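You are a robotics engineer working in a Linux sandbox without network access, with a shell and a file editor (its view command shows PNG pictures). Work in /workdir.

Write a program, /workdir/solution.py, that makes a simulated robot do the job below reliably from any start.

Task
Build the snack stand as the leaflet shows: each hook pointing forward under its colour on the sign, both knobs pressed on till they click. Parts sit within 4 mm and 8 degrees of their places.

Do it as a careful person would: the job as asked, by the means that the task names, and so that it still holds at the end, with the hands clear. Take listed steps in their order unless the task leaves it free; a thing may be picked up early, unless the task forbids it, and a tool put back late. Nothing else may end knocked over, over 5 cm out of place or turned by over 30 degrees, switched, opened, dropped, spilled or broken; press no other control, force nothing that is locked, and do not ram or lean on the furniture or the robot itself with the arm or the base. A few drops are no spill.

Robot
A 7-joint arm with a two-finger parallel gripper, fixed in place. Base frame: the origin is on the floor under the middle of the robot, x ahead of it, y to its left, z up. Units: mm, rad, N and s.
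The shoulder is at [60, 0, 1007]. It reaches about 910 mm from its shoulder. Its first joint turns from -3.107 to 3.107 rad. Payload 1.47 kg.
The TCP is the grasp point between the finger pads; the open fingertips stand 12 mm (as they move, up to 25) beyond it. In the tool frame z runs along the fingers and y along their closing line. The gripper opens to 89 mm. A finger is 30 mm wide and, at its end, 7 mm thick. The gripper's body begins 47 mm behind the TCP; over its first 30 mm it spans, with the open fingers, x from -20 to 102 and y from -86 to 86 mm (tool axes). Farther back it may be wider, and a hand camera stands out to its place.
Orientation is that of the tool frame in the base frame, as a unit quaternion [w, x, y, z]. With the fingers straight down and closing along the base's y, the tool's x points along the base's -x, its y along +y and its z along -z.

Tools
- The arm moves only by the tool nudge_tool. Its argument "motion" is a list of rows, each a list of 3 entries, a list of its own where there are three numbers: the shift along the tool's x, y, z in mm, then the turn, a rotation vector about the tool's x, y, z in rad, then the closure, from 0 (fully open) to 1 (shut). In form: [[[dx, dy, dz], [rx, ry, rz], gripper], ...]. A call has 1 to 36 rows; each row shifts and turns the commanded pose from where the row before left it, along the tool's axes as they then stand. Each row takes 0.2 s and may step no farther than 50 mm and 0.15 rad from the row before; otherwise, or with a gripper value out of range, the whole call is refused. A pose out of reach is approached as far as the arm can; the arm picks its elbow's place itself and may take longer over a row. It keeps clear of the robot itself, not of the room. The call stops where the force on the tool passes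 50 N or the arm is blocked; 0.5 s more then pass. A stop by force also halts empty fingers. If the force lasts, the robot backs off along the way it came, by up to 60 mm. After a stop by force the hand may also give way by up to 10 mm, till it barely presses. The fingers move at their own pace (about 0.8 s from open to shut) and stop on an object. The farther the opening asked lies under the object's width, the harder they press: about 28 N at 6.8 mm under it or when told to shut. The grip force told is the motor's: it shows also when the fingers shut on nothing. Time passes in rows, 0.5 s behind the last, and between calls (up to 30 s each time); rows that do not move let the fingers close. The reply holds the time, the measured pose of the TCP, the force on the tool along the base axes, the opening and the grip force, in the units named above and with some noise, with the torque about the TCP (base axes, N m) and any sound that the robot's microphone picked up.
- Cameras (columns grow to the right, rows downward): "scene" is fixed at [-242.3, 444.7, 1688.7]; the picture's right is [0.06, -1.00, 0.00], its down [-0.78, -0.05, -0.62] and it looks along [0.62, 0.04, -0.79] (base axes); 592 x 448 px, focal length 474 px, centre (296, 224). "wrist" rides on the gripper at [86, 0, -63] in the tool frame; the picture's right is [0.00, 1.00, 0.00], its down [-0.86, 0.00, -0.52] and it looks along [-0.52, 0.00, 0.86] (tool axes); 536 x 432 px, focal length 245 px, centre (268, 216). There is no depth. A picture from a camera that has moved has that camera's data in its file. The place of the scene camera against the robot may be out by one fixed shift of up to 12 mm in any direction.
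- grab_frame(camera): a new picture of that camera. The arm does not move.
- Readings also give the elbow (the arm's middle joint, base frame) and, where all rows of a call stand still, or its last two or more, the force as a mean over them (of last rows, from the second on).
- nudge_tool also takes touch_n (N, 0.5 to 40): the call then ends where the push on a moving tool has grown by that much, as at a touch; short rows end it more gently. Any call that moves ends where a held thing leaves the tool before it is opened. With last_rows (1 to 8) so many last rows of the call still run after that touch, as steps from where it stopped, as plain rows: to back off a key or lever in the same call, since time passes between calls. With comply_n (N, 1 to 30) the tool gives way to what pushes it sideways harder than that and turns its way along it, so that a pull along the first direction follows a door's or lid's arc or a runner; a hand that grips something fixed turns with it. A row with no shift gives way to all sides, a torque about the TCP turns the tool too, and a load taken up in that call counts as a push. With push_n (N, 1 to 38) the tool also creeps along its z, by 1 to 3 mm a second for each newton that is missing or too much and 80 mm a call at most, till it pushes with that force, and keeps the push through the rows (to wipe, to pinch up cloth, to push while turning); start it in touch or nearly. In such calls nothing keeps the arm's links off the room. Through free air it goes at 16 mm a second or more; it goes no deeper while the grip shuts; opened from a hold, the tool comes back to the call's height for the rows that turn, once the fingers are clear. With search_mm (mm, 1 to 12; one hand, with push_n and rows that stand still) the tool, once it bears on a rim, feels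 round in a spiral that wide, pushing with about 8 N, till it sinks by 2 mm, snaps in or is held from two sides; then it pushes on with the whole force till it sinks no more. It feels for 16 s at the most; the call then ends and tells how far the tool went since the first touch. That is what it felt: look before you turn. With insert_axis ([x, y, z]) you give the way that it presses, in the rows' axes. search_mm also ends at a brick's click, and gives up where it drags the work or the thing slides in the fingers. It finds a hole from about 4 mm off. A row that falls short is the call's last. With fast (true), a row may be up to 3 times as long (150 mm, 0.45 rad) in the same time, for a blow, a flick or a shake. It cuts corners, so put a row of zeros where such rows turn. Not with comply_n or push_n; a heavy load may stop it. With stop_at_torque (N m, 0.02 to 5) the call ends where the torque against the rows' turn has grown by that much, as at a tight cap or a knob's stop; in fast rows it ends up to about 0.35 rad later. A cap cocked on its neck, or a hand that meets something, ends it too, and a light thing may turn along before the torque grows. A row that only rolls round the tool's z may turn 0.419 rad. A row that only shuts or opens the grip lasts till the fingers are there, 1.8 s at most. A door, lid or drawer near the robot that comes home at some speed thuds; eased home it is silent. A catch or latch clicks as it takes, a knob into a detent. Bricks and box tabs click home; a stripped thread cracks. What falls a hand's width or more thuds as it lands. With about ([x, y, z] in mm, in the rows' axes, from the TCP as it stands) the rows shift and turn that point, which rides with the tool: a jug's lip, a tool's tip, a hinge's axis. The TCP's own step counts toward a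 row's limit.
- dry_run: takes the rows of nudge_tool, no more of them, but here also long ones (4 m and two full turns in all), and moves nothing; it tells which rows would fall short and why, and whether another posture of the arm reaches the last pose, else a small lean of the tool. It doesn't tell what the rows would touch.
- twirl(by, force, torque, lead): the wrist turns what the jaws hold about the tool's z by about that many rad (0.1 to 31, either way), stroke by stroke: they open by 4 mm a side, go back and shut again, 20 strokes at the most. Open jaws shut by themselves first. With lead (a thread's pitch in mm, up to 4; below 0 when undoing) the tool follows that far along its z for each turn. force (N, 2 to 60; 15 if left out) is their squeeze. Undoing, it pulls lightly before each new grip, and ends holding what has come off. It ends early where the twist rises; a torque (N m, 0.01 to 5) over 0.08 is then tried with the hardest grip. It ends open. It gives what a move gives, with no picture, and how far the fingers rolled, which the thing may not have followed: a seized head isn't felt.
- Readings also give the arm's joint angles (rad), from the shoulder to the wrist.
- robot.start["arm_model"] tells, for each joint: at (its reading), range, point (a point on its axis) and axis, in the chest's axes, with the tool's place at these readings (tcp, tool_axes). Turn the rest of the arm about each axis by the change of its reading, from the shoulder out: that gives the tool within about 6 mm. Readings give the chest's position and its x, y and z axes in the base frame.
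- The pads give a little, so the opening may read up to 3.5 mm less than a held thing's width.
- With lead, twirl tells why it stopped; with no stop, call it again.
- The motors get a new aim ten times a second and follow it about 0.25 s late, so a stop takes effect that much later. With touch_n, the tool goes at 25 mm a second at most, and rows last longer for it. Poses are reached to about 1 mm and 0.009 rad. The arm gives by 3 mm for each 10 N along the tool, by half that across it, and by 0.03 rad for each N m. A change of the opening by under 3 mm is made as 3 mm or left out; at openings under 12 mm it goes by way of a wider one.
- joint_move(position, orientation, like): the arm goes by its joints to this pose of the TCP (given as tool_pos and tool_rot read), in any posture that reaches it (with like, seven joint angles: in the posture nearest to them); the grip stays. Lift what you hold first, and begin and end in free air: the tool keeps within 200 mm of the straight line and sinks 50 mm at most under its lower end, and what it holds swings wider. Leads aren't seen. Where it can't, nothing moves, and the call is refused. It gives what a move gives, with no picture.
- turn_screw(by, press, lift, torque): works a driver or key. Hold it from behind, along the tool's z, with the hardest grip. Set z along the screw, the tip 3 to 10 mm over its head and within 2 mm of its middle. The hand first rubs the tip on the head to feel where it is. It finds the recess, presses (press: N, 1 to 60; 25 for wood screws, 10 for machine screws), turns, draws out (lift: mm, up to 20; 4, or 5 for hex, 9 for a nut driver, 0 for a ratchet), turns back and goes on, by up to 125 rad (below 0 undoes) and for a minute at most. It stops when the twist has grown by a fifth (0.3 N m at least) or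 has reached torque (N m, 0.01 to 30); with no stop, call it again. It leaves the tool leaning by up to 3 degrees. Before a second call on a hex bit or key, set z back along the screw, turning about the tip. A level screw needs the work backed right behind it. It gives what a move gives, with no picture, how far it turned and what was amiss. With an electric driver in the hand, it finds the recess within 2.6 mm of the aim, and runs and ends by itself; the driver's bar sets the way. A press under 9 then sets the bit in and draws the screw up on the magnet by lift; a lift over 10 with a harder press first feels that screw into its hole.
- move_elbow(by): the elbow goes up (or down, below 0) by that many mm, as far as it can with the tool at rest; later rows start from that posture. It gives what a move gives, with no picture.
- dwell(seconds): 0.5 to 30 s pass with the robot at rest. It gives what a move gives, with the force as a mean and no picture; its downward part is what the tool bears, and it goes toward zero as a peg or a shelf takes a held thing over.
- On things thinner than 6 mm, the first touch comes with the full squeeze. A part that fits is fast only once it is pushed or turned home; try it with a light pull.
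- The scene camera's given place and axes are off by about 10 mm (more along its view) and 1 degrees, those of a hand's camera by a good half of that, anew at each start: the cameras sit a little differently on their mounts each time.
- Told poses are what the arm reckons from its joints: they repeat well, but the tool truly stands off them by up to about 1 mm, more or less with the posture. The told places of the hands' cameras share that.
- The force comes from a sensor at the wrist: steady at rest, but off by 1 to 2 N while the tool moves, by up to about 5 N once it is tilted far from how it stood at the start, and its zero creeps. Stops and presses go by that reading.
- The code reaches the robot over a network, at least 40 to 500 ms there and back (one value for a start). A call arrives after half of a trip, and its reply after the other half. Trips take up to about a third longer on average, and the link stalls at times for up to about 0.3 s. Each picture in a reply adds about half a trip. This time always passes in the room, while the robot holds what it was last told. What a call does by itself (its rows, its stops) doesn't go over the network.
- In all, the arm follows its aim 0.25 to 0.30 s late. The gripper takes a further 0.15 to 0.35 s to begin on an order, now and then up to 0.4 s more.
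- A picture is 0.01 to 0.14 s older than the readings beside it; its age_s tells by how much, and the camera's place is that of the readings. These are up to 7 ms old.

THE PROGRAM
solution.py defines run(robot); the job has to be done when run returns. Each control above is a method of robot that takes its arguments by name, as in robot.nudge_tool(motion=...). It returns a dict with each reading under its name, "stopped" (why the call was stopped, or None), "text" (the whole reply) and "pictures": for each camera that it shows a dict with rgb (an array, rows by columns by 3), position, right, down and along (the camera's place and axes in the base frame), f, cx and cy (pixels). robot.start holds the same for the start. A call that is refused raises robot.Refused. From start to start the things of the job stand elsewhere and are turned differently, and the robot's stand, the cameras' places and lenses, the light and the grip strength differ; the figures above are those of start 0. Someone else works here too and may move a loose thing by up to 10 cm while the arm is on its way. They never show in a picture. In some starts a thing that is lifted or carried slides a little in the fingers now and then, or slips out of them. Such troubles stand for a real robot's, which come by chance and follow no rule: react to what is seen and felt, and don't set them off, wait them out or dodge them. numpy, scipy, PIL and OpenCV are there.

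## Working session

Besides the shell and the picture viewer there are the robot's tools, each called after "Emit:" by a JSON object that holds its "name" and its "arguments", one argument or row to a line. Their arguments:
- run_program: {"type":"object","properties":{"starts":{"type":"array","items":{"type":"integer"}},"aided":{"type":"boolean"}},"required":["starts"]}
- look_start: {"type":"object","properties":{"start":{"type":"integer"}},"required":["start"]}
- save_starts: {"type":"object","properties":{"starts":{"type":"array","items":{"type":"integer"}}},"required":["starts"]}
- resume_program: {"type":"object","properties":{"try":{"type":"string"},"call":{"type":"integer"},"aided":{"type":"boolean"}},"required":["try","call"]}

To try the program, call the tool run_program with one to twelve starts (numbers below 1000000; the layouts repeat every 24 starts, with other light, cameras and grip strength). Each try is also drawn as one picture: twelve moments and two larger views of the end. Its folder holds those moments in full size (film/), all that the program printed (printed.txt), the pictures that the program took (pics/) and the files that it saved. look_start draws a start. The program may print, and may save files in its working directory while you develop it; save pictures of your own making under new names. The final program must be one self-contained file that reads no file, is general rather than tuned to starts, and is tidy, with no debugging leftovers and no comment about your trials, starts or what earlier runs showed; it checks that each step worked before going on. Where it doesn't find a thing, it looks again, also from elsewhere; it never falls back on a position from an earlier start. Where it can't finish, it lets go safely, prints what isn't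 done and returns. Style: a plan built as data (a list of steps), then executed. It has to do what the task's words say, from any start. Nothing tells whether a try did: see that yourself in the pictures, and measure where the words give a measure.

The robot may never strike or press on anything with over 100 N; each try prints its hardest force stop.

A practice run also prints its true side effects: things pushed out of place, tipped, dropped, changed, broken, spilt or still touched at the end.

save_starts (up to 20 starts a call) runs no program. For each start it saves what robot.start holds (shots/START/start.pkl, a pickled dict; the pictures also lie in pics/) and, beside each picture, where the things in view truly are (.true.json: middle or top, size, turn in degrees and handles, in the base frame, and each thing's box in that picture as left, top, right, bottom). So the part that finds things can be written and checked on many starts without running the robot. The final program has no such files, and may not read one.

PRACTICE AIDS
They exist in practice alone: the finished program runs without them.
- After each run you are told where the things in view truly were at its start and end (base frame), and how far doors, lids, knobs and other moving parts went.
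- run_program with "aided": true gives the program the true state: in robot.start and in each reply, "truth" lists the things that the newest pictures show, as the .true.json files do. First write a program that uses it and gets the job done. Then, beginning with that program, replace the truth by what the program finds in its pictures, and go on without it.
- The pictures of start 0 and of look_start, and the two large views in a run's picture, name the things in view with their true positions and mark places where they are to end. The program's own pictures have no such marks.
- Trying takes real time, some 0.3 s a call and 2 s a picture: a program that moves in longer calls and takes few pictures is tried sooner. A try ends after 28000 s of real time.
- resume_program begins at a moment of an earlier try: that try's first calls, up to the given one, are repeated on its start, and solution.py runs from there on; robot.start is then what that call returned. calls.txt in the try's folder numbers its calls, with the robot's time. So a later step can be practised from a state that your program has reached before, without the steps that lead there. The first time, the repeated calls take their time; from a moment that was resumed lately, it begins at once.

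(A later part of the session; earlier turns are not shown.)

```bash
cd /workdir/dev; cat p0_geom.py p1_shape.py p2_parts.py
```

```text
"""Builds the snack stand: posts, rail, hooks, sign and knobs, in the leaflet's order.

Things are found by fitting the edges of their models to the pictures. Grips, routes and
viewpoints are chosen against the same models. Units are mm, rad and N; poses are 4 x 4 matrices.
"""

import copy
import itertools
import math
from contextlib import suppress
from dataclasses import dataclass, field
from functools import cache, cached_property, reduce
from typing import Callable

import cv2
import numpy as np
from scipy.spatial.transform import Rotation

# ---------------------------------------------------------------- geometry

X, Y, UP = np.eye(3)
FINGERS_DOWN = np.diag([1.0, -1.0, -1.0])


def norm(v):
    return np.linalg.norm(v, axis=-1)


def dot(a, b):
    return (a * b).sum(-1)


def unit(v):
    return np.asarray(v, float) / np.maximum(norm(v), 1e-12)[..., None]


def wrap(angle):
    return (angle + math.pi) % math.tau - math.pi


def around(count):
    """So many angles, evenly spread over a full turn."""
    return np.arange(count) * math.tau / count


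def turn(vector):
    return Rotation.from_rotvec(vector).as_matrix()


def rotvec(matrix):
    return Rotation.from_matrix(matrix[..., :3, :3]).as_rotvec()


def frame(origin=(0, 0, 0), axes=None):
    pose = np.eye(4)
    pose[:3, 3] = origin
    if axes is not None:
        pose[:3, :3] = axes
    return pose


def spin(angle, axis=UP):
    return frame(axes=turn(axis * angle))


inverse = np.linalg.inv


def apply(pose, points):
    return np.asarray(points, float) @ pose[:3, :3].T + pose[:3, 3]


def shifted(pose, by):
    moved = np.array(pose)
    moved[..., :3, 3] += by
    return moved


def turned_about(pose, point, vector):
    """A pose turned about one of its points, by a rotation vector of the room."""
    pivot = apply(pose, point)
    return frame(pivot, turn(vector)) @ frame(-pivot) @ pose


def bearing_of(v):
    return math.atan2(v[1], v[0])


def swing(start, end):
    """The shortest turn from one direction to another, as a rotation vector."""
    hinge = np.cross(start, end)
    return (unit(hinge) if norm(hinge) > 1e-9 else X) * math.atan2(norm(hinge), dot(start, end))


def tool_axes(bearing, tilt=0.0):
    """Camera side towards the bearing, fingers swung that way from straight down by tilt."""
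    return turn(UP * bearing) @ turn(-Y * tilt) @ FINGERS_DOWN


# ---------------------------------------------------------------- shapes

SKIN = 0.2


class Block:
    """A box between two corners."""

    def __init__(self, low, high):
        self.low, self.high = np.array(low, float), np.array(high, float)

    def corners(self):
        return np.array([np.where(k, self.high, self.low) for k in np.ndindex(2, 2, 2)])

    def prisms(self):
        return [(frame((self.low + self.high) / 2), [*(self.high - self.low) / 2, 0])]

    def outline(self, eye):
        c = self.corners()
        return [c[[i, i + bit]] for i in range(8) for bit in (1, 2, 4) if not i & bit]

    def hides(self, points, eye):
        ray = eye - points
        ray[np.abs(ray) < 1e-9] = 1e-9
        a, b = (self.low + SKIN - points) / ray, (self.high - SKIN - points) / ray
        return np.maximum(np.minimum(a, b).max(1), 0) < np.minimum(np.maximum(a, b).min(1), 1)


class Turned:
    """A solid of revolution; the profile lists (height, radius) along the axis."""

    def __init__(self, base, profile, axis=UP, rims=None):
        self.base, self.axis, self.profile = np.array(base, float), unit(axis), profile
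        self.rims = profile if rims is None else rims
        self.side = unit(np.cross(self.axis, [0.36, 0.8, 0.1]))
        self.spans = [(a, b) for a, b in zip(profile, profile[1:]) if b[0] > a[0]]

    def circle(self, height, radius, count=25):
        angle = np.linspace(0, math.tau, count)[:, None]
        across = np.cos(angle) * self.side + np.sin(angle) * np.cross(self.axis, self.side)
        return self.base + height * self.axis + radius * across

    def corners(self):
        return np.vstack([self.circle(h, r, 13) for h, r in self.profile])

    def prisms(self):
        axes = turn(swing(UP, self.axis))
        return [(frame(self.base + self.axis * (h0 + h1) / 2, axes), [0, 0, (h1 - h0) / 2, max(r0, r1)])
                for (h0, r0), (h1, r1) in self.spans]

    def outline(self, eye):
        lines = [self.circle(h, r) for h, r in self.rims]
        height = (eye - self.base) @ self.axis
        out = eye - self.base - height * self.axis
        for (h0, r0), (h1, r1) in self.spans:
            cos = (r0 + (r1 - r0) * (height - h0) / (h1 - h0)) / max(norm(out), 1e-9)
            if abs(cos) < 1:
                for sin in (math.sqrt(1 - cos * cos), -math.sqrt(1 - cos * cos)):
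                    way = cos * unit(out) + sin * np.cross(self.axis, unit(out))
                    lines.append(self.base + np.outer([h0, h1], self.axis) + np.outer([r0, r1], way))
        return lines

    def hides(self, points, eye):
        start, ray = points - self.base, eye - points
        h, rise = start @ self.axis, ray @ self.axis + 1e-9
        start, ray = start - np.outer(h, self.axis), ray - np.outer(rise, self.axis)
        hidden = np.zeros(len(points), bool)
        for (h0, r0), (h1, r1) in self.spans:
            slope = (r1 - r0) / (h1 - h0)
            ta, tb = (h0 + SKIN - h) / rise, (h1 - SKIN - h) / rise
            t0, t1 = np.maximum(np.minimum(ta, tb), 0), np.minimum(np.maximum(ta, tb), 1)
            radius, growth = r0 - SKIN + slope * (h - h0), slope * rise
            a = dot(ray, ray) - growth ** 2 + 1e-12
            b = dot(start, ray) - radius * growth
            c = dot(start, start) - radius ** 2
            for t in (t0, t1, np.clip(-b / a, t0, t1)):
                hidden |= (t0 < t1) & (a * t * t + 2 * b * t + c < 0)
        return hidden


@dataclass
class Hull:
    """Boxes and cylinders to keep apart: their frames, and their half sizes with their radius."""
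    frames: np.ndarray
    sizes: np.ndarray

    def __add__(self, other):
        return Hull(np.concatenate([self.frames, other.frames]), np.concatenate([self.sizes, other.sizes]))

    def at(self, pose):
        return Hull(pose @ self.frames, self.sizes)

    @cached_property
    def bounds(self):
        return self.sizes[:, :3] + self.sizes[:, 3:] * [1, 1, 0]

    def gaps(self, poses, other, far=20.0):
        """The gap to the other hull, up to far, when this one is carried to each of the poses."""
        poses = np.reshape(poses, (-1, 1, 4, 4))
        if len(poses) > 64:
            return np.concatenate([self.gaps(half, other, far) for half in np.array_split(poses, 2)])
        frames = poses @ self.frames
        back = inverse(other.frames)[:, :3]
        local = (frames[..., 3] @ back.reshape(-1, 4).T).reshape(*frames.shape[:2], len(back), 3)
        rough = norm(np.maximum(np.abs(local) - other.bounds, 0)) - norm(self.bounds)[:, None]
        pose, own, its = np.nonzero(rough < far)
        a, b = frames[pose, own, :3].swapaxes(1, 2), other.frames[its, :3].swapaxes(1, 2)
        crosses = np.cross(a[:, :3, None], b[:, None, :3]).reshape(-1, 9, 3)
        ways = unit(np.concatenate([a[:, :3], b[:, :3], crosses + 1e-6], 1))
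        room = np.abs(dot(ways, (a - b)[:, 3:]))
        for axes, size in ((a[:, :3], self.sizes[own]), (b[:, :3], other.sizes[its])):
            cos = np.abs(ways @ axes.swapaxes(1, 2))
            room -= dot(cos, size[:, None, :3]) + size[:, 3:] * np.sqrt(np.maximum(1 - cos[..., 2] ** 2, 0))
        gaps = np.full(len(frames), far)
        np.minimum.at(gaps, pose, room.max(1, initial=-np.inf))
        return gaps


class Shape:
    """Solids, marks (polylines) that show on their faces, and rough solids with no known edges."""

    def __init__(self, solids, marks=(), rough=()):
        self.solids, self.bulk = list(solids), [*solids, *rough]
        self.marks = [np.array(m, float) for m in marks]
        self.corners = np.vstack([s.corners() for s in self.bulk])
        self.middle = (self.corners.min(0) + self.corners.max(0)) / 2
        self.radius = norm(self.corners - self.middle).max()
        self.hull = Hull(*map(np.array, zip(*(p for s in self.bulk for p in s.prisms()))))

    def outline(self, eye, pitch):
        """Points along the edges seen from the eye, pitch radians apart, with their tangents."""
        points, tangents = [np.zeros((0, 3))], [np.zeros((0, 3))]
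        for line in [e for s in self.solids for e in s.outline(eye)] + self.marks:
            legs = np.diff(line, axis=0)
            sight = line[:-1] + legs / 2 - eye
            seen = norm(np.cross(legs, sight)) / dot(sight, sight)
            run = np.r_[0, np.cumsum(seen + 1e-9)]
            count = min(int(run[-1] / pitch + 0.3), 40)
            at = (np.arange(count) + 0.5) * run[-1] / max(count, 1)
            leg = np.searchsorted(run, at) - 1
            points.append(line[leg] + legs[leg] * ((at - run[leg]) / np.diff(run)[leg])[:, None])
            tangents.append(unit(legs[leg]))
        return np.vstack(points), np.vstack(tangents)

    def hides(self, points, eye):
        near = norm(np.cross(unit(points - eye), self.middle - eye)) < self.radius
        if near.any():
            near[near] = np.any([solid.hides(points[near], eye) for solid in self.bulk], 0)
        return near


def ring(centre, radius):
    return Turned(centre, [(0, radius)]).circle(0, radius)


# ---------------------------------------------------------------- the kit
# The board's frame has its origin in the middle of its top, x to the right and y to the back.

BOARD_HALF, BOARD_THICKNESS = np.array([440.0, 160.0]), 9.0
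PLATE_LOW, PLATE_HIGH = np.array([-144.7, -14.5, 0]), np.array([144.7, 129.3, 5])
STAND_Y, SOCKET_TOP = 100.0, 37.5
POST_LENGTH, POST_SHOULDER = 263.0, 160.0
RAIL_HEIGHT, SIGN_HEIGHT, KNOB_LENGTH = 22.0, 70.0, 28.0
HOOK_CROWN, HOOK_HEIGHT = 12.0, 30.0
SIDES, FIELDS = (-125.0, 125.0), (-78.0, 0.0, 78.0)

POSTS_KEPT = [(230, 110, 0), (320, 110, 0)]
HOOKS_KEPT = [(210, 20, 45), (290, 20, 45), (370, 20, 45)]
SIGN_KEPT = (-295, 60, 0)

POST_SEAT = 5.5
RAIL_SEAT = POST_SEAT + POST_SHOULDER
SIGN_SEAT = RAIL_SEAT + RAIL_HEIGHT
HOOK_SEAT = SIGN_SEAT + HOOK_CROWN
KNOB_SEAT = SIGN_SEAT + SIGN_HEIGHT


def field_border(x):
    return [(x + side * 35.7, -2.5, z) for side, z in ((-1, 21.5), (1, 21.5), (1, 66), (-1, 66), (-1, 21.5))]


def rectangle(low, high):
    return [(a[0], b[1], 0) for a, b in ((low, low), (high, low), (high, high), (low, high), (low, low))]


def holders(y, gap, height):
    return [Block((x - 7, y + side * (gap + 2.5) - 2.5, 0), (x + 7, y + side * (gap + 2.5) + 2.5, height))
            for x in (-385, -205) for side in (-1, 1)]


def ground(points):
    """The height of the table, the board or the foot's plate at points of the board's frame."""
    flat = points[..., :2]
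    on_plate = ((flat > PLATE_LOW[:2]) & (flat < PLATE_HIGH[:2])).all(-1)
    return np.where((np.abs(flat) < BOARD_HALF).all(-1), on_plate * PLATE_HIGH[2], -BOARD_THICKNESS)


SLABS = Shape([Block((*-BOARD_HALF, -BOARD_THICKNESS), (*BOARD_HALF, 0)), Block(PLATE_LOW, PLATE_HIGH)],
              rough=[Block((-700, -300, -40), (700, 500, -BOARD_THICKNESS))])
FIXTURES = Shape([Block((-440, 152, 0), (440, 160, 25)), Block((180, 16, 0), (400, 24, 33)),
                  *(Turned(at, [(0, 16), (30, 16)]) for at in POSTS_KEPT),
                  *(Turned((x, STAND_Y, 0), [(PLATE_HIGH[2], 14), (SOCKET_TOP, 14)]) for x in SIDES),
                  *holders(-70, 5, 10), *holders(60, 3, 30)],
                 rough=[Block((-700, 330, 0), (700, 500, 600))])
BOARD = Shape(SLABS.solids + FIXTURES.solids,
              [ring((x, STAND_Y, SOCKET_TOP), r) for x in SIDES for r in (8.3, 10.1)])
BOARD_PLAN = Shape([], [rectangle(-BOARD_HALF, (440, 152)), *[rectangle(PLATE_LOW, PLATE_HIGH)] * 2],
                   [Block((*-BOARD_HALF, -BOARD_THICKNESS), (*BOARD_HALF, -1))])
LEAFLET = Shape([Block((-210, 0, 0), (210, 2, 303))], rough=[Block((-208, 3, 20), (208, 50, 298))])
LEAFLET_AT = frame((-342, 172, -8), turn(-X * 0.52))

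POST = Shape([Turned((0, 0, 0), [(0, 7.8), (POST_SHOULDER, 7.8), (POST_SHOULDER, 3.9), (257, 3.9),
                                 (POST_LENGTH, 1.4)],
                     rims=[(0, 7.8), (POST_SHOULDER, 7.8), (POST_LENGTH, 1.4)])])
RAIL = Shape([Block((-117, -4.2, 0), (117, 4.2, RAIL_HEIGHT)),
              *(Turned((x, 0, 0), [(0, 9), (RAIL_HEIGHT, 9)]) for x in SIDES)],
             [ring((x, 0, z), 4.2) for x in SIDES for z in (0, RAIL_HEIGHT)])
HOOK = Shape([Block((-10.8, -9.6, -HOOK_CROWN), (10.8, 9.6, 0)),
              Block((-10.8, -9.6, -HOOK_HEIGHT), (10.8, -5, -1)),
              Block((-10.8, 5, -HOOK_HEIGHT), (10.8, 9.6, -1)),
              Turned((0, -9.6, -20.4), [(0, 1.3), (78, 1.3)], -Y, []),
              Turned((0, -87.6, -20.4), [(0, 1.3), (13.4, 1.3)], (0, -12, 6), [(13.4, 1.3)])])
SIGN = Shape([Block((-117, -2.4, 20.5), (117, 2.4, 69.5)),
              *(Turned((x, 0, 0), [(0, 9.3), (SIGN_HEIGHT, 9.3)]) for x in SIDES)],
             [*(ring((x, 0, z), 4.6) for x in SIDES for z in (0, SIGN_HEIGHT)), *map(field_border, FIELDS)])
KNOB = Shape([Turned((0, 0, 0), [(0, 9.2), (11.2, 9.2), (14.2, 11.3), (23, 11.3), (KNOB_LENGTH, 7)],
                     rims=[(0, 9.2), (23, 11.3), (KNOB_LENGTH, 7)])],
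             [ring((0, 0, 0), 5.5)])

# ---------------------------------------------------------------- the hand, in the tool frame

FULL_OPENING = 88.8
LENS = np.array([86.0, 0.0, -63.0])
HAND_BODY = [Block((-24, -52, -80), (24, 52, -45)), Block((-34, -50, -150), (34, 50, -80)),
             Block((-50, -19, -120), (-22, 19, -78)), Turned((0, 0, 0), [(-300, 55), (-150, 55)])]
HAND_CAMERA = [Block((74, -14, -92), (104, 14, -52)), Block((30, -6, -122), (76, 6, -78))]
FINGER = ((15, 7, 0, 9), (15, 13, 9, 40), (12, 24, 36, 55), (7, 48, 52, 100))


def finger_reach(opening):
    """How far the fingertips stand beyond the TCP."""
    return 25 - 13 * (opening / FULL_OPENING) ** 2


def fingers(narrow, wide):
    """Blocks round all that the fingers sweep between two openings."""
    blocks = []
    for (half_width, thickness, front, back), side in itertools.product(FINGER, (-1, 1)):
        inner, outer = sorted((side * narrow / 2, side * (wide / 2 + thickness)))
        blocks.append(Block((-half_width, inner, finger_reach(wide) - back),
                            (half_width, outer, finger_reach(narrow) - front)))
    return blocks


@cache
def hand_hull(narrow, wide, back=0):
    """All that the hand sweeps between two openings, and as it draws back by so much."""
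    camera = [Block(block.low - back * UP, block.high) for block in HAND_CAMERA]
    return Shape([], rough=HAND_BODY + camera + fingers(narrow, wide)).hull
```

```bash
cd /workdir/dev; cat p5_plan.py
```

```text
# ---------------------------------------------------------------- the arm's reach

SHOULDER = np.array([60.0, 0.0, 1007.0])
UPPER_ARM, FOREARM, FOREARM_KINK, WRIST_OFFSET, HAND_LENGTH = 297.6, 351.1, 0.2225, 76.0, 246.8
FOREARM_HULL = Shape([Turned((0, 0, 0), [(-260, 60), (50, 60)])]).hull


def forearm_of(tools):
    """The forearm's frames with the elbow up: at the wrist, z along the forearm, x its upper side."""
    z = tools[..., :3, 2]
    hub = tools[..., :3, 3] - HAND_LENGTH * z - SHOULDER
    wrist = hub
    for _ in range(4):
        span, out = norm(wrist), unit(wrist * [1, 1, 0])
        cos = (span ** 2 + FOREARM ** 2 - UPPER_ARM ** 2) / (2 * span * FOREARM)
        pitch = (np.arcsin(wrist[..., 2] / span) - np.arccos(np.clip(cos, -1, 1)) - FOREARM_KINK)[..., None]
        along, top = np.cos(pitch) * out + np.sin(pitch) * UP, np.cos(pitch) * UP - np.sin(pitch) * out
        way = np.where(dot(z, top) > 0, -1, 1)[..., None]
        wrist = hub - WRIST_OFFSET * unit(way * (along - dot(along, z)[..., None] * z) + 0.02 * top)
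    frames = np.array(tools)
    frames[..., :3, :] = np.stack([top, np.cross(along, top), along, wrist + SHOULDER], -1)
    return frames


def strain(tools):
    """How awkward poses of the tool are for the arm: 0 is easy, inf is out of the question."""
    forearm = forearm_of(tools)
    wrist = forearm[..., :3, 3] - SHOULDER
    span = norm(wrist)
    berth = norm(np.maximum(wrist, [-np.inf, -np.inf, 0])) + 0.3 * np.minimum(wrist[..., 2], 0)
    up, aside, along = np.moveaxis((tools[..., None, :3, 2] @ forearm[..., :3, :3])[..., 0, :], -1, 0)
    twist = np.arctan2(np.abs(aside), np.abs(up) + 0.1)
    bend = np.copysign(np.arccos(np.clip(along, -1, 1)), -up)
    roll = np.arccos(np.clip(dot((tools - forearm)[..., :3, 3], tools[..., :3, 0]) / WRIST_OFFSET, -1, 1))
    raised = np.where(twist < 1, -bend, 0)
    cost = sum(np.maximum(excess, 0) ** 2 for excess in (
        (span - 590) / 50, (300 - berth) / 130, twist / 1.2, (0.5 - np.abs(bend)) / 0.7, (raised - 0.8) / 0.7,
        (roll - 1.5) / 1.4))
    return np.where((span < 644) & (berth > 150) & (raised < 1.55) & (roll < 3), cost, np.inf)


def tilt_of(tools):
    return np.arccos(np.clip(-tools[..., 2, 2], -1, 1))


class World:
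    """What the arm has to keep clear of. The slabs count as a little lower: fingers may come close to them."""

    def __init__(self, board, bodies):
        self.board = board
        self.things = sum((body.hull for body in bodies), FIXTURES.hull.at(board))
        self.hull = self.things + SLABS.hull.at(shifted(board, -2 * UP))

    def room(self, hull, tools, far=20.0):
        """The gap that a hull in the tool frame and the forearm keep, at each of the poses."""
        return np.minimum(hull.gaps(tools, self.hull, far), FOREARM_HULL.gaps(forearm_of(tools), self.hull, far))

    def heights(self, poses, points):
        """How high points that are carried to each of the poses stand over the ground."""
        poses = inverse(self.board) @ poses
        local = points @ poses[..., :3, :3].swapaxes(-1, -2) + poses[..., None, :3, 3]
        return local[..., 2] - ground(local)

    def grounded(self, shape, pose):
        """The pose straight above or below a given one in which a shape touches the ground."""
        return shifted(pose, -self.heights(pose, shape.corners).min() * UP)

    def clear_height(self, shape, pose, room=4.0):
        """How far a part has to rise from a pose to be clear of all else."""
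        heights = np.arange(0.0, 160, 2)
        gaps = shape.hull.gaps(np.array([shifted(pose, h * UP) for h in heights]), self.hull)
        return heights[np.argmax(np.r_[gaps[:-1], room] >= room)]


# ---------------------------------------------------------------- grips

APPROACH, STANDOFF, HAND_ROOM, AWKWARD = 45, 10, 3.0, 7.0
PAD_SPOTS = [((aside, 0, depth), cost + abs(aside) / 25) for aside in (0, -7, 7)
             for depth, cost in ((17, 0), (12, 0.1), (9, 0.3), (6, 0.9))]


@dataclass(eq=False)
class Pinch:
    """A spot of a part that the pads may close on; the camera had best see one of the landmarks then.

    Room is how much wider the fingers open; skew is how far their closing may turn the part.
    """
    point: tuple
    across: np.ndarray
    width: float
    cost: float = 0.0
    landmarks: tuple = ()
    angles: int = 24
    room: float = 12
    skew: float = 0.0

    def hull(self, wider=0, back=0):
        return hand_hull(self.width, self.width + self.room + wider, back)

    def grips(self, shape):
        """Poses of the tool in the part's frame, and their costs."""
        hub = frame(self.point, turn(swing(Y, self.across)))
        ways = np.array([hub @ spin(flip) @ spin(angle, Y) for flip in around(2)
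                         for angle in around(self.angles)])
        spots = np.array([frame(spot - finger_reach(self.width) * UP) for spot, _ in PAD_SPOTS])
        grips = (ways[:, None] @ spots).reshape(-1, 4, 4)
        costs = self.cost + np.tile([cost for _, cost in PAD_SPOTS], len(ways))
        if self.landmarks:
            sights = np.array([apply(inverse(grip), self.landmarks) for grip in grips]) - LENS
            angles = np.arctan2(-sights[..., 0], sights[..., 2])
            costs += 2 * ~((angles > -0.08) & (angles < 0.68)).any(1)
        clear = hand_hull(self.width + 6, self.width + self.room, APPROACH).gaps(grips, shape.hull) > 2
        return grips[clear], costs[clear]


@dataclass(eq=False)
class Kind:
    """A kind of part. Ups point up as it lies; twins are the turns that leave it the same."""
    name: str
    shape: Shape
    weight: float
    balance: tuple
    pinches: list
    ups: list
    twins: np.ndarray = field(default_factory=lambda: frame()[None])

    @cached_property
    def grips(self):
        return [(pinch, *pinch.grips(self.shape)) for pinch in self.pinches]

    @cached_property
    def rests(self):
        """How it may lie on a level at height 0, with its middle over the origin."""
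        poses = [frame(axes=turn(swing(unit(up), UP))) for up in self.ups]
        lows = [apply(pose, self.shape.corners)[:, 2].min() for pose in poses]
        return [shifted(pose, -np.r_[apply(pose, self.shape.middle)[:2], low]) for pose, low in zip(poses, lows)]

    def laid_down(self, pose, world):
        """The pose next to a given one in which it lies on the ground."""
        ups = np.vstack([unit(self.ups) @ twin[:3, :3].T for twin in pose @ self.twins])
        return world.grounded(self.shape, turned_about(pose, self.shape.middle, swing(ups[ups[:, 2].argmax()], UP)))

    def ways_to_lie(self, pose, world):
        """Many poses on the ground that have its middle over the same spot as a given one."""
        spot = frame(apply(pose, self.shape.middle))
        return [world.grounded(self.shape, spot @ spin(yaw) @ rest) for rest in self.rests for yaw in around(12)]


ROUND = np.array([spin(angle) for angle in around(48)])
END_FOR_END = np.array([spin(a) @ over for a in around(2)
                        for over in (frame(), frame(RAIL_HEIGHT * UP) @ spin(math.pi, X))])


def bar_pinches(*sections):
    """Pinches along a bar with a sleeve at each end, for each (height, way across, width, cost)."""
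    return [Pinch((x, 0, z), across, width, cost + abs(abs(x) - 45) / 60, tuple((end, 0, z) for end in SIDES))
            for x in (-45, 45, 0, -70, 70, -98, 98) for z, across, width, cost in sections]


POSTS = Kind("post", POST, 1.2, (0, 0, 100),
             [Pinch((0, 0, 228), Y, 8), Pinch((0, 0, 135), Y, 15.6, 0.3), Pinch((0, 0, 100), Y, 15.6, 0.4)],
             [X], ROUND)
RAILS = Kind("rail", RAIL, 1.5, (0, 0, 11),
             bar_pinches((6, Y, 8.4, 0), (16, Y, 8.4, 0), (11, UP, RAIL_HEIGHT, 0.5)), [UP, Y], END_FOR_END)
HOOKS = Kind("hook", HOOK, 0.3, (0, -6, -13),
             [Pinch((x, 0, -4), Y, 19.2, abs(x) / 10) for x in (0, -5, 5)] + [Pinch((0, 0, -8), X, 21.6, 0.5)],
             [X, -X, -Y, (0, 0.08, 1), (0, 0.1, -1)])
SIGNS = Kind("sign", SIGN, 0.7, (0, 0, 42),
             bar_pinches((50, Y, 4.8, 0), (35, Y, 4.8, 0.2), (45, UP, 49, 0.5)), [UP, -Y, Y])
KNOBS = Kind("knob", KNOB, 0.1, (0, 0, 17),
             [Pinch((0, 0, 18), Y, 22.6, cost, angles=48, room=room, skew=skew)
              for cost, room, skew in ((0, 12, 0), (1.5, 7, 0), (2, 12, 0.3), (2, 12, -0.3))],
             [X, UP, -UP, (1, 0, -1)], ROUND)


def handling(kind, pinch, grips, places, world, rise):
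    """The tool's poses and their costs, for each grip on the part at each place and up from there."""
    tools = places @ grips[:, None]
    lever = places[:, :3, :3] @ np.subtract(kind.balance, pinch.point)
    torque = kind.weight * dot(np.cross(lever, UP), tools[..., :3, 1])
    spread = (pinch.width + pinch.room) / 2 + 7
    tips = np.array([(x, y, finger_reach(pinch.width)) for x in (-15, 15) for y in (-spread, spread)])
    left = (tilt_of(tools) < 1.7) & (world.heights(tools, tips).min(-1) > 0.5)
    costs = np.where(left, 0.4 * tilt_of(tools) ** 2 + (torque / 110) ** 2, np.inf)
    costs[left] += np.max([strain(at) for at in (tools[left], tools[left] @ frame(-APPROACH * UP),
                                                 shifted(tools[left], rise * UP))], 0)
    costs[costs > np.sort(costs, 1)[:, :8].max(1, keepdims=True)] = np.inf
    gaps = np.full(costs.shape, np.inf)
    for height in np.linspace(0, rise, 2 + int(rise / 40)):
        left = np.isfinite(costs) & (gaps > HAND_ROOM)
        hand = pinch.hull(back=APPROACH * (height == 0))
        gaps[left] = np.minimum(gaps[left], world.room(hand, shifted(tools[left], height * UP), 12))
    return tools, np.where(gaps > HAND_ROOM, costs + (1 - np.minimum(gaps, 12) / 12) ** 2, np.inf)


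@dataclass
class Transfer:
    """A way to take a part from where it is to a goal."""
    cost: float = np.inf
    pinch: Pinch = None
    grip: np.ndarray = None
    take: np.ndarray = None
    goal: np.ndarray = None


def cost_of(transfer):
    return transfer.cost


def best_transfer(kind, pose, goals, world):
    rises = [world.clear_height(kind.shape, at) + STANDOFF for at in (pose, goals[0])]
    best = Transfer()
    for pinch, grips, costs in kind.grips:
        if costs.min(initial=np.inf) < best.cost:
            places = turned_about(pose, pinch.point, pinch.skew * UP) @ kind.twins
            takes, taking = handling(kind, pinch, grips, places, world, rises[0])
            rows = np.nonzero(costs + taking.min(1) < best.cost)[0]
            putting = handling(kind, pinch, grips[rows], goals, world, rises[1])[1]
            for row, put in zip(rows, putting):
                total = costs[row] + taking[row].min() + put.min()
                if total < best.cost:
                    best = Transfer(total, pinch, grips[row], takes[row, taking[row].argmin()], goals[put.argmin()])
    return best


def halts(kind, rest, world):
    """Free places on the board where a part may be put down in a rest pose."""
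    spots = itertools.product((-80, -105, -55, -130), (0, 100, -100, -300, 300))
    poses = np.array([frame((x, y, 3)) @ spin(yaw) @ rest for y, x in spots for yaw in around(8)])
    flat = np.array([(ground(apply(pose, kind.shape.corners)) == 0).all() for pose in poses])
    poses = world.board @ poses[flat]
    gaps = kind.shape.hull.gaps(poses, world.things, 45)
    return poses[np.argsort(-gaps, kind="stable")[:min(8, (gaps > 15).sum())]]


def best_detour(kind, pose, goals, world, later, extra=()):
    """A transfer to the halt from which the goals are easiest to reach in a later world; its cost is of both."""
    places = [*(place for rest in kind.rests for place in halts(kind, rest, world)), *extra]
    best = Transfer()
    for first in sorted((best_transfer(kind, pose, place[None], world) for place in places), key=cost_of):
        if first.cost < best.cost:
            first.cost += 1 + min(best_transfer(kind, first.goal, goals, later).cost, 30)
            best = min(best, first, key=cost_of)
    return best


def pressing_pose(point, world):
    """The easiest pose, or None, in which the flat side of the shut fingers lies on a point."""
    tools = np.array([frame(point, tool_axes(bearing, math.pi / 2 - 0.03)) @ frame((15, 0, -11))
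                      for bearing in around(36)])
    costs = np.maximum(strain(tools), strain(shifted(tools, 15 * UP)))
    costs[world.room(hand_hull(0, 0), tools) < 10] = np.inf
    return tools[costs.argmin()] if np.isfinite(costs.min()) else None


# ---------------------------------------------------------------- routes and viewpoints

ROUTE_ROOM = 16.0


def lean_and_roll(tool):
    """The tool's swing from straight down, and its camera's bearing against that of the arm."""
    lean = swing(-UP, tool[:3, 2])
    heading = bearing_of(tool[:3, 3] - SHOULDER)
    return np.r_[lean, heading + wrap(bearing_of(turn(-lean) @ tool[:3, 0]) - heading)]


def between(start, end, stride):
    """Poses from start to end; the roll goes the way that keeps the last joint in its range."""
    first, last = lean_and_roll(start), lean_and_roll(end)
    if abs(wrap(last[3] - first[3])) < 0.3:
        last[3] = first[3] + wrap(last[3] - first[3])
    way = end[:3, 3] - start[:3, 3]
    count = max(1, math.ceil(max(norm(way) / stride, norm(last - first) / 0.1)))
    shares = np.arange(1, count + 1)[:, None] / count
    angles = first + shares * (last - first)
    poses = np.tile(start, (count, 1, 1))
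    poses[:, :3, :3] = turn(angles[:, :3]) @ turn(angles[:, 3:] * UP) @ FINGERS_DOWN
    return shifted(poses, shares * way)


def distance(a, b, lever=150):
    """How far apart poses are, with their turn counted at the end of a lever."""
    return norm(a[..., :3, 3] - b[..., :3, 3]) + lever * norm(rotvec(inverse(a) @ b))


def ways_out(pose, board):
    """Ways up and towards the board's front from a pose: their lengths and their corners."""
    depth = apply(inverse(board), pose[:3, 3])[1]
    lanes = {0, *(max(depth - y, 0) for y in (-10, -100, -170))}
    for rise, ahead in itertools.product((0, 30, 70, 130, 210, 300), lanes):
        for first in {rise, min(rise, 15) if ahead else rise}:
            shifts = [0 * UP, first * UP, first * UP - ahead * board[:3, 1], rise * UP - ahead * board[:3, 1]]
            yield 1.2 * rise + ahead + (first < rise), [shifted(pose, by) for by in shifts]


def route(start, end, hull, world):
    """The corners of the shortest clear way, which may rise and go round by the front; or None."""
    ends, known = [(pose, world.room(hull, pose)[0] - 1) for pose in (start, end)], {}

    def room_along(a, b):
        """The least gap on a straight leg, where it is less than the ends of the route account for."""
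        key = a.tobytes() + b.tobytes()
        if key not in known:
            poses = between(a, b, 14)
            due = np.min([gap + 0.2 * np.maximum(distance(pose, poses) - 35, 0) for pose, gap in ends], 0)
            easy = (np.isfinite(strain(poses)) | (distance(start, poses) < 60)).all()
            gaps = world.room(hull, poses) if easy else -np.inf * np.ones(len(poses))
            known[key] = gaps[gaps < due].min(initial=np.inf)
        return known[key]

    ways = []
    for (there, out), (again, back) in itertools.product(ways_out(start, world.board), ways_out(end, world.board)):
        a, b = out[-1], back[-1]
        length = there + again + norm(a[:3, 3] - b[:3, 3])
        ways.append((length, out, [a, b], back[::-1]))
        ways += [(length + 60, out, [a, frame(p[:3, 3], q[:3, :3]), b], back[::-1]) for p, q in ((a, b), (b, a))]
    ways.sort(key=lambda way: way[0])
    for room, (_, out, across, back) in itertools.product((ROUTE_ROOM, ROUTE_ROOM / 2), ways):
        if all(room_along(a, b) > room for part in (out, back, across) for a, b in itertools.pairwise(part)):
            return [b for a, b in itertools.pairwise(out + across + back) if distance(a, b) > 0.01] or [end]
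    return None


def viewpoints(camera, target, others, hull, world, nearest, earlier, side):
    """Poses of the tool that show a body well, from a side, and unlike the earlier eyes; best first."""
    lens, heading = inverse(camera.tool) @ camera.pose, bearing_of(target.middle - SHOULDER)
    tools, costs = [], []
    for roll, tilt, high, far in itertools.product(np.linspace(-1.5, 1.5, 7), (0, 0.3, 0.6, 0.9), (0, 0.35),
                                                   (1, 1.35, 1.8)):
        axes = tool_axes(heading + roll, tilt)
        spot = apply(lens, nearest * far * unit([0, -high, 1]))
        tools.append(frame(target.middle - axes @ spot, axes))
        sight = unit(axes @ (spot - lens[:3, 3]))
        novelty = min([norm(swing(target.middle - eye, sight)) for eye in earlier], default=0.9)
        costs.append(math.log(far) - min(novelty, 0.9) + (novelty < 0.1) + 3 * dot(sight, side))
    tools = np.array(tools)
    costs = np.where(world.room(hull, tools, 30) > 22, costs + strain(tools), np.inf)
    order = [k for k in np.argsort(costs)[:40] if np.isfinite(costs[k])]
    for k in order:
        there = camera.carried_to(tools[k])
        points = apply(target.pose, target.shape.outline(apply(inverse(target.pose), there.eye), 0.03)[0])
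        costs[k] += 3 * (1 - there.shows(points, others).mean())
    return [tools[k] for k in sorted(order, key=lambda k: costs[k])]
```

```bash
cd /workdir/dev; cat p3_vision.py p4_scan.py p6_arm.py
```

```text
# ---------------------------------------------------------------- seeing

def sample(image, pixels, order=cv2.INTER_LINEAR):
    return cv2.remap(image, np.asarray(pixels, np.float32), None, order, borderMode=cv2.BORDER_REPLICATE)


def slopes_of(image):
    return [cv2.Scharr(image, -1, *way, scale=1 / 32) for way in ((1, 0), (0, 1))]


def clearness_of(across, along, gain):
    """From 0 to 1: how surely a picture that changes so, across and along a line, has an edge there."""
    clear = np.maximum(across - 1.2 * along, 0) * gain
    return clear ** 2 / (clear ** 2 + 1)


@dataclass(eq=False)
class Body:
    """A shape at a pose in the room or, when held, in the tool frame."""
    shape: Shape
    pose: np.ndarray
    held: bool = False

    def seen_in(self, view):
        return view.tool @ self.pose if self.held else self.pose

    @property
    def middle(self):
        return apply(self.pose, self.shape.middle)

    @property
    def hull(self):
        return self.shape.hull.at(self.pose)


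@dataclass(eq=False)
class Mount:
    """How a camera truly sits, in the frame in which it is said to sit."""
    pose: np.ndarray = field(default_factory=frame)


class Camera:
    """A camera at some moment, with the tool's pose and opening at that moment."""

    def __init__(self, picture, mount, tool, opening):
        axes = np.array([picture[k] for k in ("right", "down", "along")], float).T
        self.told = frame(picture["position"], Rotation.from_matrix(axes).as_matrix())
        self.focal, self.centre = float(picture["f"]), np.array([picture["cx"], picture["cy"]]) - 0.5
        self.size = np.array(np.shape(picture["rgb"])[1::-1])
        self.mount, self.tool = mount, tool
        self.hand = Body(Shape([], rough=HAND_BODY + fingers(opening - 1, opening + 2)), frame(), True)

    @property
    def pose(self):
        return self.told @ self.mount.pose

    @property
    def eye(self):
        return self.pose[:3, 3]

    def carried_to(self, tool):
        moved = copy.copy(self)
        moved.tool, moved.told = tool, tool @ inverse(self.tool) @ self.told
        return moved

    def project(self, points):
        local = apply(inverse(self.pose), points)
        return local[..., :2] / np.maximum(local[..., 2:], 1e-3) * self.focal + self.centre

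    def on_level(self, pixels, height):
        flat = (pixels - self.centre) / self.focal
        rays = np.concatenate([flat, np.ones_like(flat[..., :1])], -1) @ self.pose[:3, :3].T
        return self.eye + rays * (height - self.eye[2]) / np.minimum(rays[..., 2:], -1e-3)

    def shows(self, points, others=()):
        """Which of the points lie in the picture, hidden neither by the hand nor by the others."""
        pixels = self.project(points)
        clear = ((pixels > 3) & (pixels < self.size - 4)).all(1)
        for body in [self.hand, *others]:
            into = inverse(body.seen_in(self))
            clear[clear] = ~body.shape.hides(apply(into, points[clear]), apply(into, self.eye))
        return clear


class View(Camera):
    """A camera with its picture."""

    def __init__(self, picture, mount, tool, opening):
        super().__init__(picture, mount, tool, opening)
        self.rgb = np.asarray(picture["rgb"], np.float32)
        self.soft = cv2.GaussianBlur(self.rgb, (0, 0), 0.8)
        self.gain = 1 / (0.035 * cv2.GaussianBlur(self.rgb.mean(2), (0, 0), 5) + 1.2)
        self.slopes = slopes_of(self.soft)

    def edges(self, body, others=(), spacing=3.0):
        """The body's visible edge points: in the room, in the picture, and their normals there."""
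        pose = body.seen_in(self)
        points, tangents = body.shape.outline(apply(inverse(pose), self.eye), spacing / self.focal)
        points, tangents = apply(pose, points), tangents @ pose[:3, :3].T
        clear = self.shows(points, [body, *(o for o in others if o is not body)])
        points, tangents = points[clear], tangents[clear]
        pixels = self.project(points)
        along = unit(self.project(points + 0.1 * tangents) - pixels)
        return points, pixels, along[:, ::-1] * [1, -1]

    def crossings(self, pixels, normals, reach):
        """Offsets along the normals at which the picture has edges, and their clearness."""
        steps = np.arange(-reach - 1, reach + 2.0)
        lines = pixels[:, None] + steps[:, None] * normals[:, None]
        gx, gy = (sample(s, lines, cv2.INTER_CUBIC) for s in self.slopes)
        nx, ny = normals[:, 0, None, None], normals[:, 1, None, None]
        across, along = (np.sqrt((g ** 2).mean(2)) for g in (gx * nx + gy * ny, gx * ny - gy * nx))
        before, here, after = across[:, :-2], across[:, 1:-1], across[:, 2:]
        offsets = steps[1:-1] + np.clip((after - before) / (4 * here - 2 * (before + after) + 1e-9), -0.5, 0.5)
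        clearness = clearness_of(here, along[:, 1:-1], sample(self.gain, pixels[:, None]))
        return offsets, (here >= before) * (here > after) * clearness

    def sensitivity(self, points, normals, pivot, axes):
        """Pixels moved along the normals for a shift along, and a turn about, the axes."""
        local = apply(inverse(self.pose), points)
        push = np.c_[normals, -dot(normals, local[:, :2]) / local[:, 2]] * (self.focal / local[:, 2:])
        push = push @ self.pose[:3, :3].T
        return np.c_[push @ axes, np.cross(points - pivot, push) @ axes]


class Freedom:
    """How far a body or a mount may be off: shifts (mm) and turns (rad) in axes at a pivot."""

    def __init__(self, owner, shifts=(0, 0, 0), turns=(0, 0, 0), pivot=(0, 0, 0), axes=None):
        self.owner, self.start = owner, owner.pose
        self.hub = frame(apply(owner.pose, pivot), owner.pose[:3, :3] if axes is None else axes)
        spread = np.r_[shifts, turns].astype(float)
        self.spread = np.diag(spread)[:, spread > 0]

    def set(self, amounts):
        step = self.spread @ amounts
        self.owner.pose = self.hub @ frame(step[:3], turn(step[3:])) @ inverse(self.hub) @ self.start
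        self.pivot = apply(self.hub, step[:3])

    def effect(self, view, body, points, normals):
        if self.owner is view.mount:
            base, sign = view.told, -1
        else:
            base, sign = view.tool if body.held else frame(), self.owner is body
        axes = base[:3, :3] @ self.hub[:3, :3]
        return sign * view.sensitivity(points, normals, apply(base, self.pivot), axes) @ self.spread


def agreement(moves, offsets, clearness, blur):
    return clearness * np.exp(-0.5 * ((offsets - moves[:, None]) / blur) ** 2)


def settle(slopes, offsets, clearness, known, step, blurs):
    """Robust least squares from a first step; gives the step and how well the edges then agree."""
    for blur in blurs:
        votes = agreement(slopes @ step, offsets, clearness, blur)
        total = votes.sum(1) + 1e-9
        weighted = slopes.T * (total / (total + 0.5) / blur ** 2)
        step = np.linalg.solve(weighted @ slopes + np.eye(len(step)),
                               weighted @ ((votes * offsets).sum(1) / total) - known)
    score = agreement(slopes @ step, offsets, clearness, blurs[-1]).max(1).sum()
    return step, score - 0.5 * norm(known + step) ** 2


def promising_steps(slopes, offsets, clearness, reach, count):
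    """The best of many trial steps, scored against widened edges."""
    blur = max(1.2, reach / 8)
    grid = np.arange(-reach - 1, reach + 2)
    table = np.stack([agreement(np.full(len(slopes), g), offsets, clearness, blur).max(1) for g in grid], 1)
    table[:, [0, -1]] = 0
    rows = np.arange(0, len(slopes), 1 + len(slopes) // 500)
    random = np.random.default_rng(0)
    steps = np.zeros((1, slopes.shape[1]))
    for width in (1.0, 0.4, 0.15):
        seeds = steps[random.integers(len(steps), size=1500)]
        steps = np.vstack([steps, seeds + width * random.normal(size=seeds.shape)])
        cells = np.clip(np.rint(steps @ slopes[rows].T).astype(int) + reach + 1, 0, len(grid) - 1)
        steps = steps[np.argsort(0.5 * (steps ** 2).sum(1) - table[rows, cells].sum(1))[:40]]
    return steps[::len(steps) // count], blur


def fit(views, bodies, freedoms, others=(), reach=8):
    """Moves what is free until the bodies' edges lie on those of the pictures."""
    sizes = np.cumsum([f.spread.shape[1] for f in freedoms])
    amounts = np.zeros(sizes[-1])
    for span in (reach, 4, 3, 0):
        for freedom, part in zip(freedoms, np.split(amounts, sizes[:-1])):
            freedom.set(part)
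        found = []
        for view in views if span else ():
            for body in bodies:
                points, pixels, normals = view.edges(body, [*bodies, *others])
                if len(points):
                    slopes = np.hstack([f.effect(view, body, points, normals) for f in freedoms])
                    found.append((slopes, *view.crossings(pixels, normals, span)))
        if not found:
            break
        slopes, offsets, clearness = (np.vstack(column) for column in zip(*found))
        steps, blurs = [0 * amounts], [1.2, 0.9, 0.8, 0.8]
        if span > 4:
            steps, blur = promising_steps(slopes, offsets, clearness, span, 5)
            blurs = np.geomspace(blur, 1.0, 6)
        tries = [settle(slopes, offsets, clearness, amounts, step, blurs) for step in steps]
        amounts = amounts + max(tries, key=lambda t: t[1])[0]


def support(views, body, others=()):
    """The share of a body's visible edges that the pictures bear out, and the count of points."""
    marks = [np.zeros(0)]
    for view in views:
        points, pixels, normals = view.edges(body, others)
        if len(points):
            marks.append(agreement(np.zeros(len(points)), *view.crossings(pixels, normals, 2), 0.8).max(1))
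    marks = np.concatenate(marks)
    return marks.sum() / (len(marks) + 5), len(marks)


# ---------------------------------------------------------------- searching pictures

DIRECTIONS, LAYER, UNSEEN = 8, 6.0, 0.15


def unexplained(view, known, height):
    """A mask of the picture: 1 where a level shows, away from the edges of the known bodies."""
    grid = np.dstack(np.meshgrid(*(np.arange(1.5, n, 4) for n in view.size)))
    free = view.shows(view.on_level(grid, height).reshape(-1, 3), known).reshape(grid.shape[:2])
    mask = cv2.resize(free.astype(np.float32), tuple(view.size), interpolation=cv2.INTER_NEAREST)
    for body in known:
        _, pixels, normals = view.edges(body, known)
        dashes = pixels[:, None] + normals[:, None, ::-1] * [[4, -4], [-4, 4]]
        cv2.polylines(mask, list(np.rint(dashes).astype(np.int32)), False, 0, 3)
    return mask


def edge_sheet(views, masks, points, pool):
    """How clearly each of a grid of points lies on an edge, for each direction of the edge's normal."""
    total, weight = 0.1 * UNSEEN, 0.1
    widen = np.ones((pool | 1, pool | 1), np.uint8)
    for view, mask in zip(views, masks):
        pixels = view.project(points)
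        gx, gy = slopes_of(sample(view.soft, pixels))
        xx, xy, yy = (cv2.transform(a * b, np.full((1, 3), 1 / 3)) for a, b in ((gx, gx), (gx, gy), (gy, gy)))
        gain, seen = sample(view.gain, pixels), sample(mask, pixels)
        layers = []
        for k in range(DIRECTIONS):
            cos, sin = math.cos(k * math.pi / DIRECTIONS), math.sin(k * math.pi / DIRECTIONS)
            power = xx * cos ** 2 + xy * (2 * cos * sin) + yy * sin ** 2
            across, along = np.sqrt(np.abs(power)), np.sqrt(np.abs(xx + yy - power))
            line = np.zeros((3, 3), np.uint8)
            line[1 + round(sin), 1 + round(cos)] = line[1 - round(sin), 1 - round(cos)] = 1
            ridge = (across >= cv2.dilate(across, line)) * clearness_of(across, along, gain) * seen
            layers.append(cv2.dilate(ridge, widen)[::pool, ::pool])
        total, weight = total + np.array(layers), weight + cv2.dilate(seen, widen)[::pool, ::pool]
    return total / weight


def plan_view(shape, rest, spacing, most=80):
    """Edge points and their tangents, of a shape that lies in a rest pose and is seen from above."""
    eye = apply(inverse(rest), 1e4 * UP)
    points, tangents = shape.outline(eye, spacing / 1e4)
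    seen = np.nonzero(~shape.hides(points, eye))[0]
    seen = seen[np.linspace(0, len(seen) - 1, min(most, len(seen))).astype(int)]
    return apply(rest, points[seen]), tangents[seen] @ rest[:3, :3].T


def scan(views, known, shape, rests, base, area, cell, pool=2, relief=ground, count=3):
    """The likeliest poses, with their scores, of a shape that rests within an area of the base frame."""
    step = cell * pool
    rim = math.ceil(shape.radius / step) + 1
    low, high = np.array(area, float)
    columns, rows = ((high - low) // step + 1).astype(int)
    grid = np.dstack(np.meshgrid(*(np.arange(-rim * pool, (n + rim) * pool) * cell for n in (columns, rows)), 0.0))
    grid[..., :2] += low
    grid[..., 2] = relief(grid)
    masks = [unexplained(view, known, base[2, 3] + 8) for view in views]
    sheets, found = {}, []
    for rest in rests:
        points, tangents = plan_view(shape, rest, cell)
        layers = np.rint(points[:, 2] / LAYER).astype(int)
        for layer in set(layers) - set(sheets):
            sheets[layer] = edge_sheet(views, masks, apply(base, grid + layer * LAYER * UP), pool)
        best, best_yaw = np.zeros((2, rows, columns), np.float32)
        for yaw in around(max(24, round(4 * shape.radius / step))):
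            cells = np.rint(apply(spin(yaw), points)[:, :2] / step).astype(int) + rim
            normals = np.arctan2(tangents[:, 1], tangents[:, 0]) + yaw + math.pi / 2
            ways = np.rint(normals / math.pi * DIRECTIONS).astype(int) % DIRECTIONS
            score = np.zeros_like(best)
            for layer, way, (x, y) in zip(layers, ways, cells):
                score += sheets[layer][way, y:y + rows, x:x + columns]
            best_yaw[score > best] = yaw
            best = np.maximum(best, score)
        for _ in range(count):
            y, x = np.unravel_index(best.argmax(), best.shape)
            place = frame(grid[(y + rim) * pool, (x + rim) * pool]) @ spin(best_yaw[y, x])
            found.append((best[y, x] / len(points), base @ place @ rest))
            cv2.circle(best, (int(x), int(y)), round(max(16, shape.radius / 4) / step), 0, -1)
    return sorted(found, key=lambda f: -f[0])



# ---------------------------------------------------------------- the arm

class Trouble(Exception):
    """A step did not go as it should."""


class FellShort(Trouble):
    """The arm could not take a pose."""


class Missing(Trouble):
    """A search of the whole table was in vain."""


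def pose_in(reply):
    w, x, y, z = reply["tool_rot"]
    return frame(reply["tool_pos"], Rotation.from_quat([x, y, z, w]).as_matrix())


def blend(a, b, share):
    step = inverse(a) @ b
    return a @ frame(share * step[:3, 3], turn(share * rotvec(step)))


class Arm:
    """The robot's controls in terms of poses. Aim is the commanded pose, as well as it is known."""

    def __init__(self, robot):
        self.robot, self.closure, self.clicked = robot, 0.0, False
        self.mount, self.lens, self.bias = Mount(), None, frame()
        self.note(robot.start)

    def note(self, reply):
        self.reply, self.opening, self.joints = reply, reply["opening"], np.array(reply["joint angles"])
        self.aim = self.pose = pose_in(reply) @ self.bias
        self.listen(reply)

    def listen(self, reply):
        sounds = " ".join(line for line in reply["text"].splitlines() if line.startswith("heard"))
        self.clicked |= "snap" in sounds or "click" in sounds

    def nudge(self, steps, **options):
        rows = [[step[:3, 3].tolist(), rotvec(step).tolist(), self.closure] for step in steps]
        try:
            self.note(self.robot.nudge_tool(motion=rows, **options))
        except self.robot.Refused as refusal:
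            raise Trouble(str(refusal)) from refusal
        return self.reply["stopped"] or ""

    def run_rows(self, poses, **options):
        """Tells whether the rows ran to their end; only a touch that was asked for may end them early."""
        stopped = self.nudge([inverse(a) @ b for a, b in zip([self.aim, *poses], poses)], **options)
        if stopped and "as much as was asked" not in stopped:
            raise Trouble(stopped)
        if "out of reach" in self.reply["text"] or (not stopped and distance(self.pose, poses[-1]) > 20):
            raise FellShort("the arm fell short")
        if not stopped:
            self.aim = blend(poses[-1], self.pose, 0.5)
        return not stopped

    def move(self, goal, stride=30.0, **options):
        """Goes to a pose in a straight line; tells whether it got there without a touch."""
        poses = between(self.aim, goal, stride)
        return all(self.run_rows(poses[i:i + 36], **options) for i in range(0, len(poses), 36))

    def rise(self, height, stride, **options):
        return self.move(shifted(self.aim, height * UP), stride, **options)

    def line_up(self, goal, points, tolerance=0.8):
        """Trims the tool's pose till the points (tool frame) stand over their places at the goal."""
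        for _ in range(4):
            if norm((apply(self.pose, points) - apply(goal, points))[:, :2]).max() < tolerance:
                break
            self.move(goal, stride=8, touch_n=6)

    def bear_down(self, force):
        """Presses straight down with a force for a while."""
        self.nudge([frame()] * 12, push_n=force, insert_axis=(-self.pose[2, :3]).tolist())

    def change_posture(self, goal, joints):
        """Goes by the joints to a pose, in the posture nearest to the given one; tells whether it could."""
        goal = goal @ inverse(self.bias)
        x, y, z, w = Rotation.from_matrix(goal[:3, :3]).as_quat()
        try:
            self.note(self.robot.joint_move(position=goal[:3, 3].tolist(), orientation=[w, x, y, z],
                                            like=np.asarray(joints, float).tolist()))
        except self.robot.Refused:
            return False
        return not self.reply["stopped"]

    def swing_to(self, goal):
        """Goes by the joints to a pose, and ends with the elbow up."""
        return self.change_posture(goal, [bearing_of(goal[:3, 3] - SHOULDER), -0.3, 0, 2, 0, 1.3, 0])

    @property
    def twist(self):
        """How far the joints have wound away from the posture with the elbow up."""
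        facing = bearing_of(forearm_of(self.pose)[:3, 3] - SHOULDER)
        return np.abs(self.joints[0:5:2] - [facing, 0, 0]).max()

    def straighten(self):
        """Brings a leaning elbow back up in small steps, with the tool nearly at rest."""
        for _ in range(3):
            if 0.35 < abs(self.joints[2]) < 1.5 and abs(self.joints[5]) > 0.25:
                step = np.clip(self.joints[2], -0.45, 0.45) * np.array([1, 0, -1, 0, 0, 0, 0])
                self.change_posture(self.pose, self.joints + step)

    def set_opening(self, opening):
        closure = float(np.clip(1 - opening / FULL_OPENING, 0, 1))
        if closure != self.closure:
            self.closure = closure
            self.run_rows([self.aim])

    def picture(self, camera, mount):
        reply = self.robot.grab_frame(camera=camera)
        self.listen(reply)
        return View(reply["pictures"][camera], mount, self.pose, self.opening)

    def look(self):
        """A wrist picture. Its told place is finer than the tool's, so the tool's pose follows it."""
        view = self.picture("wrist", self.mount)
        if self.lens is not None:
            view.tool = view.told @ inverse(self.lens)
            change = inverse(self.pose) @ view.tool
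            self.pose, self.aim, self.bias = view.tool, self.aim @ change, self.bias @ change
        return view
```

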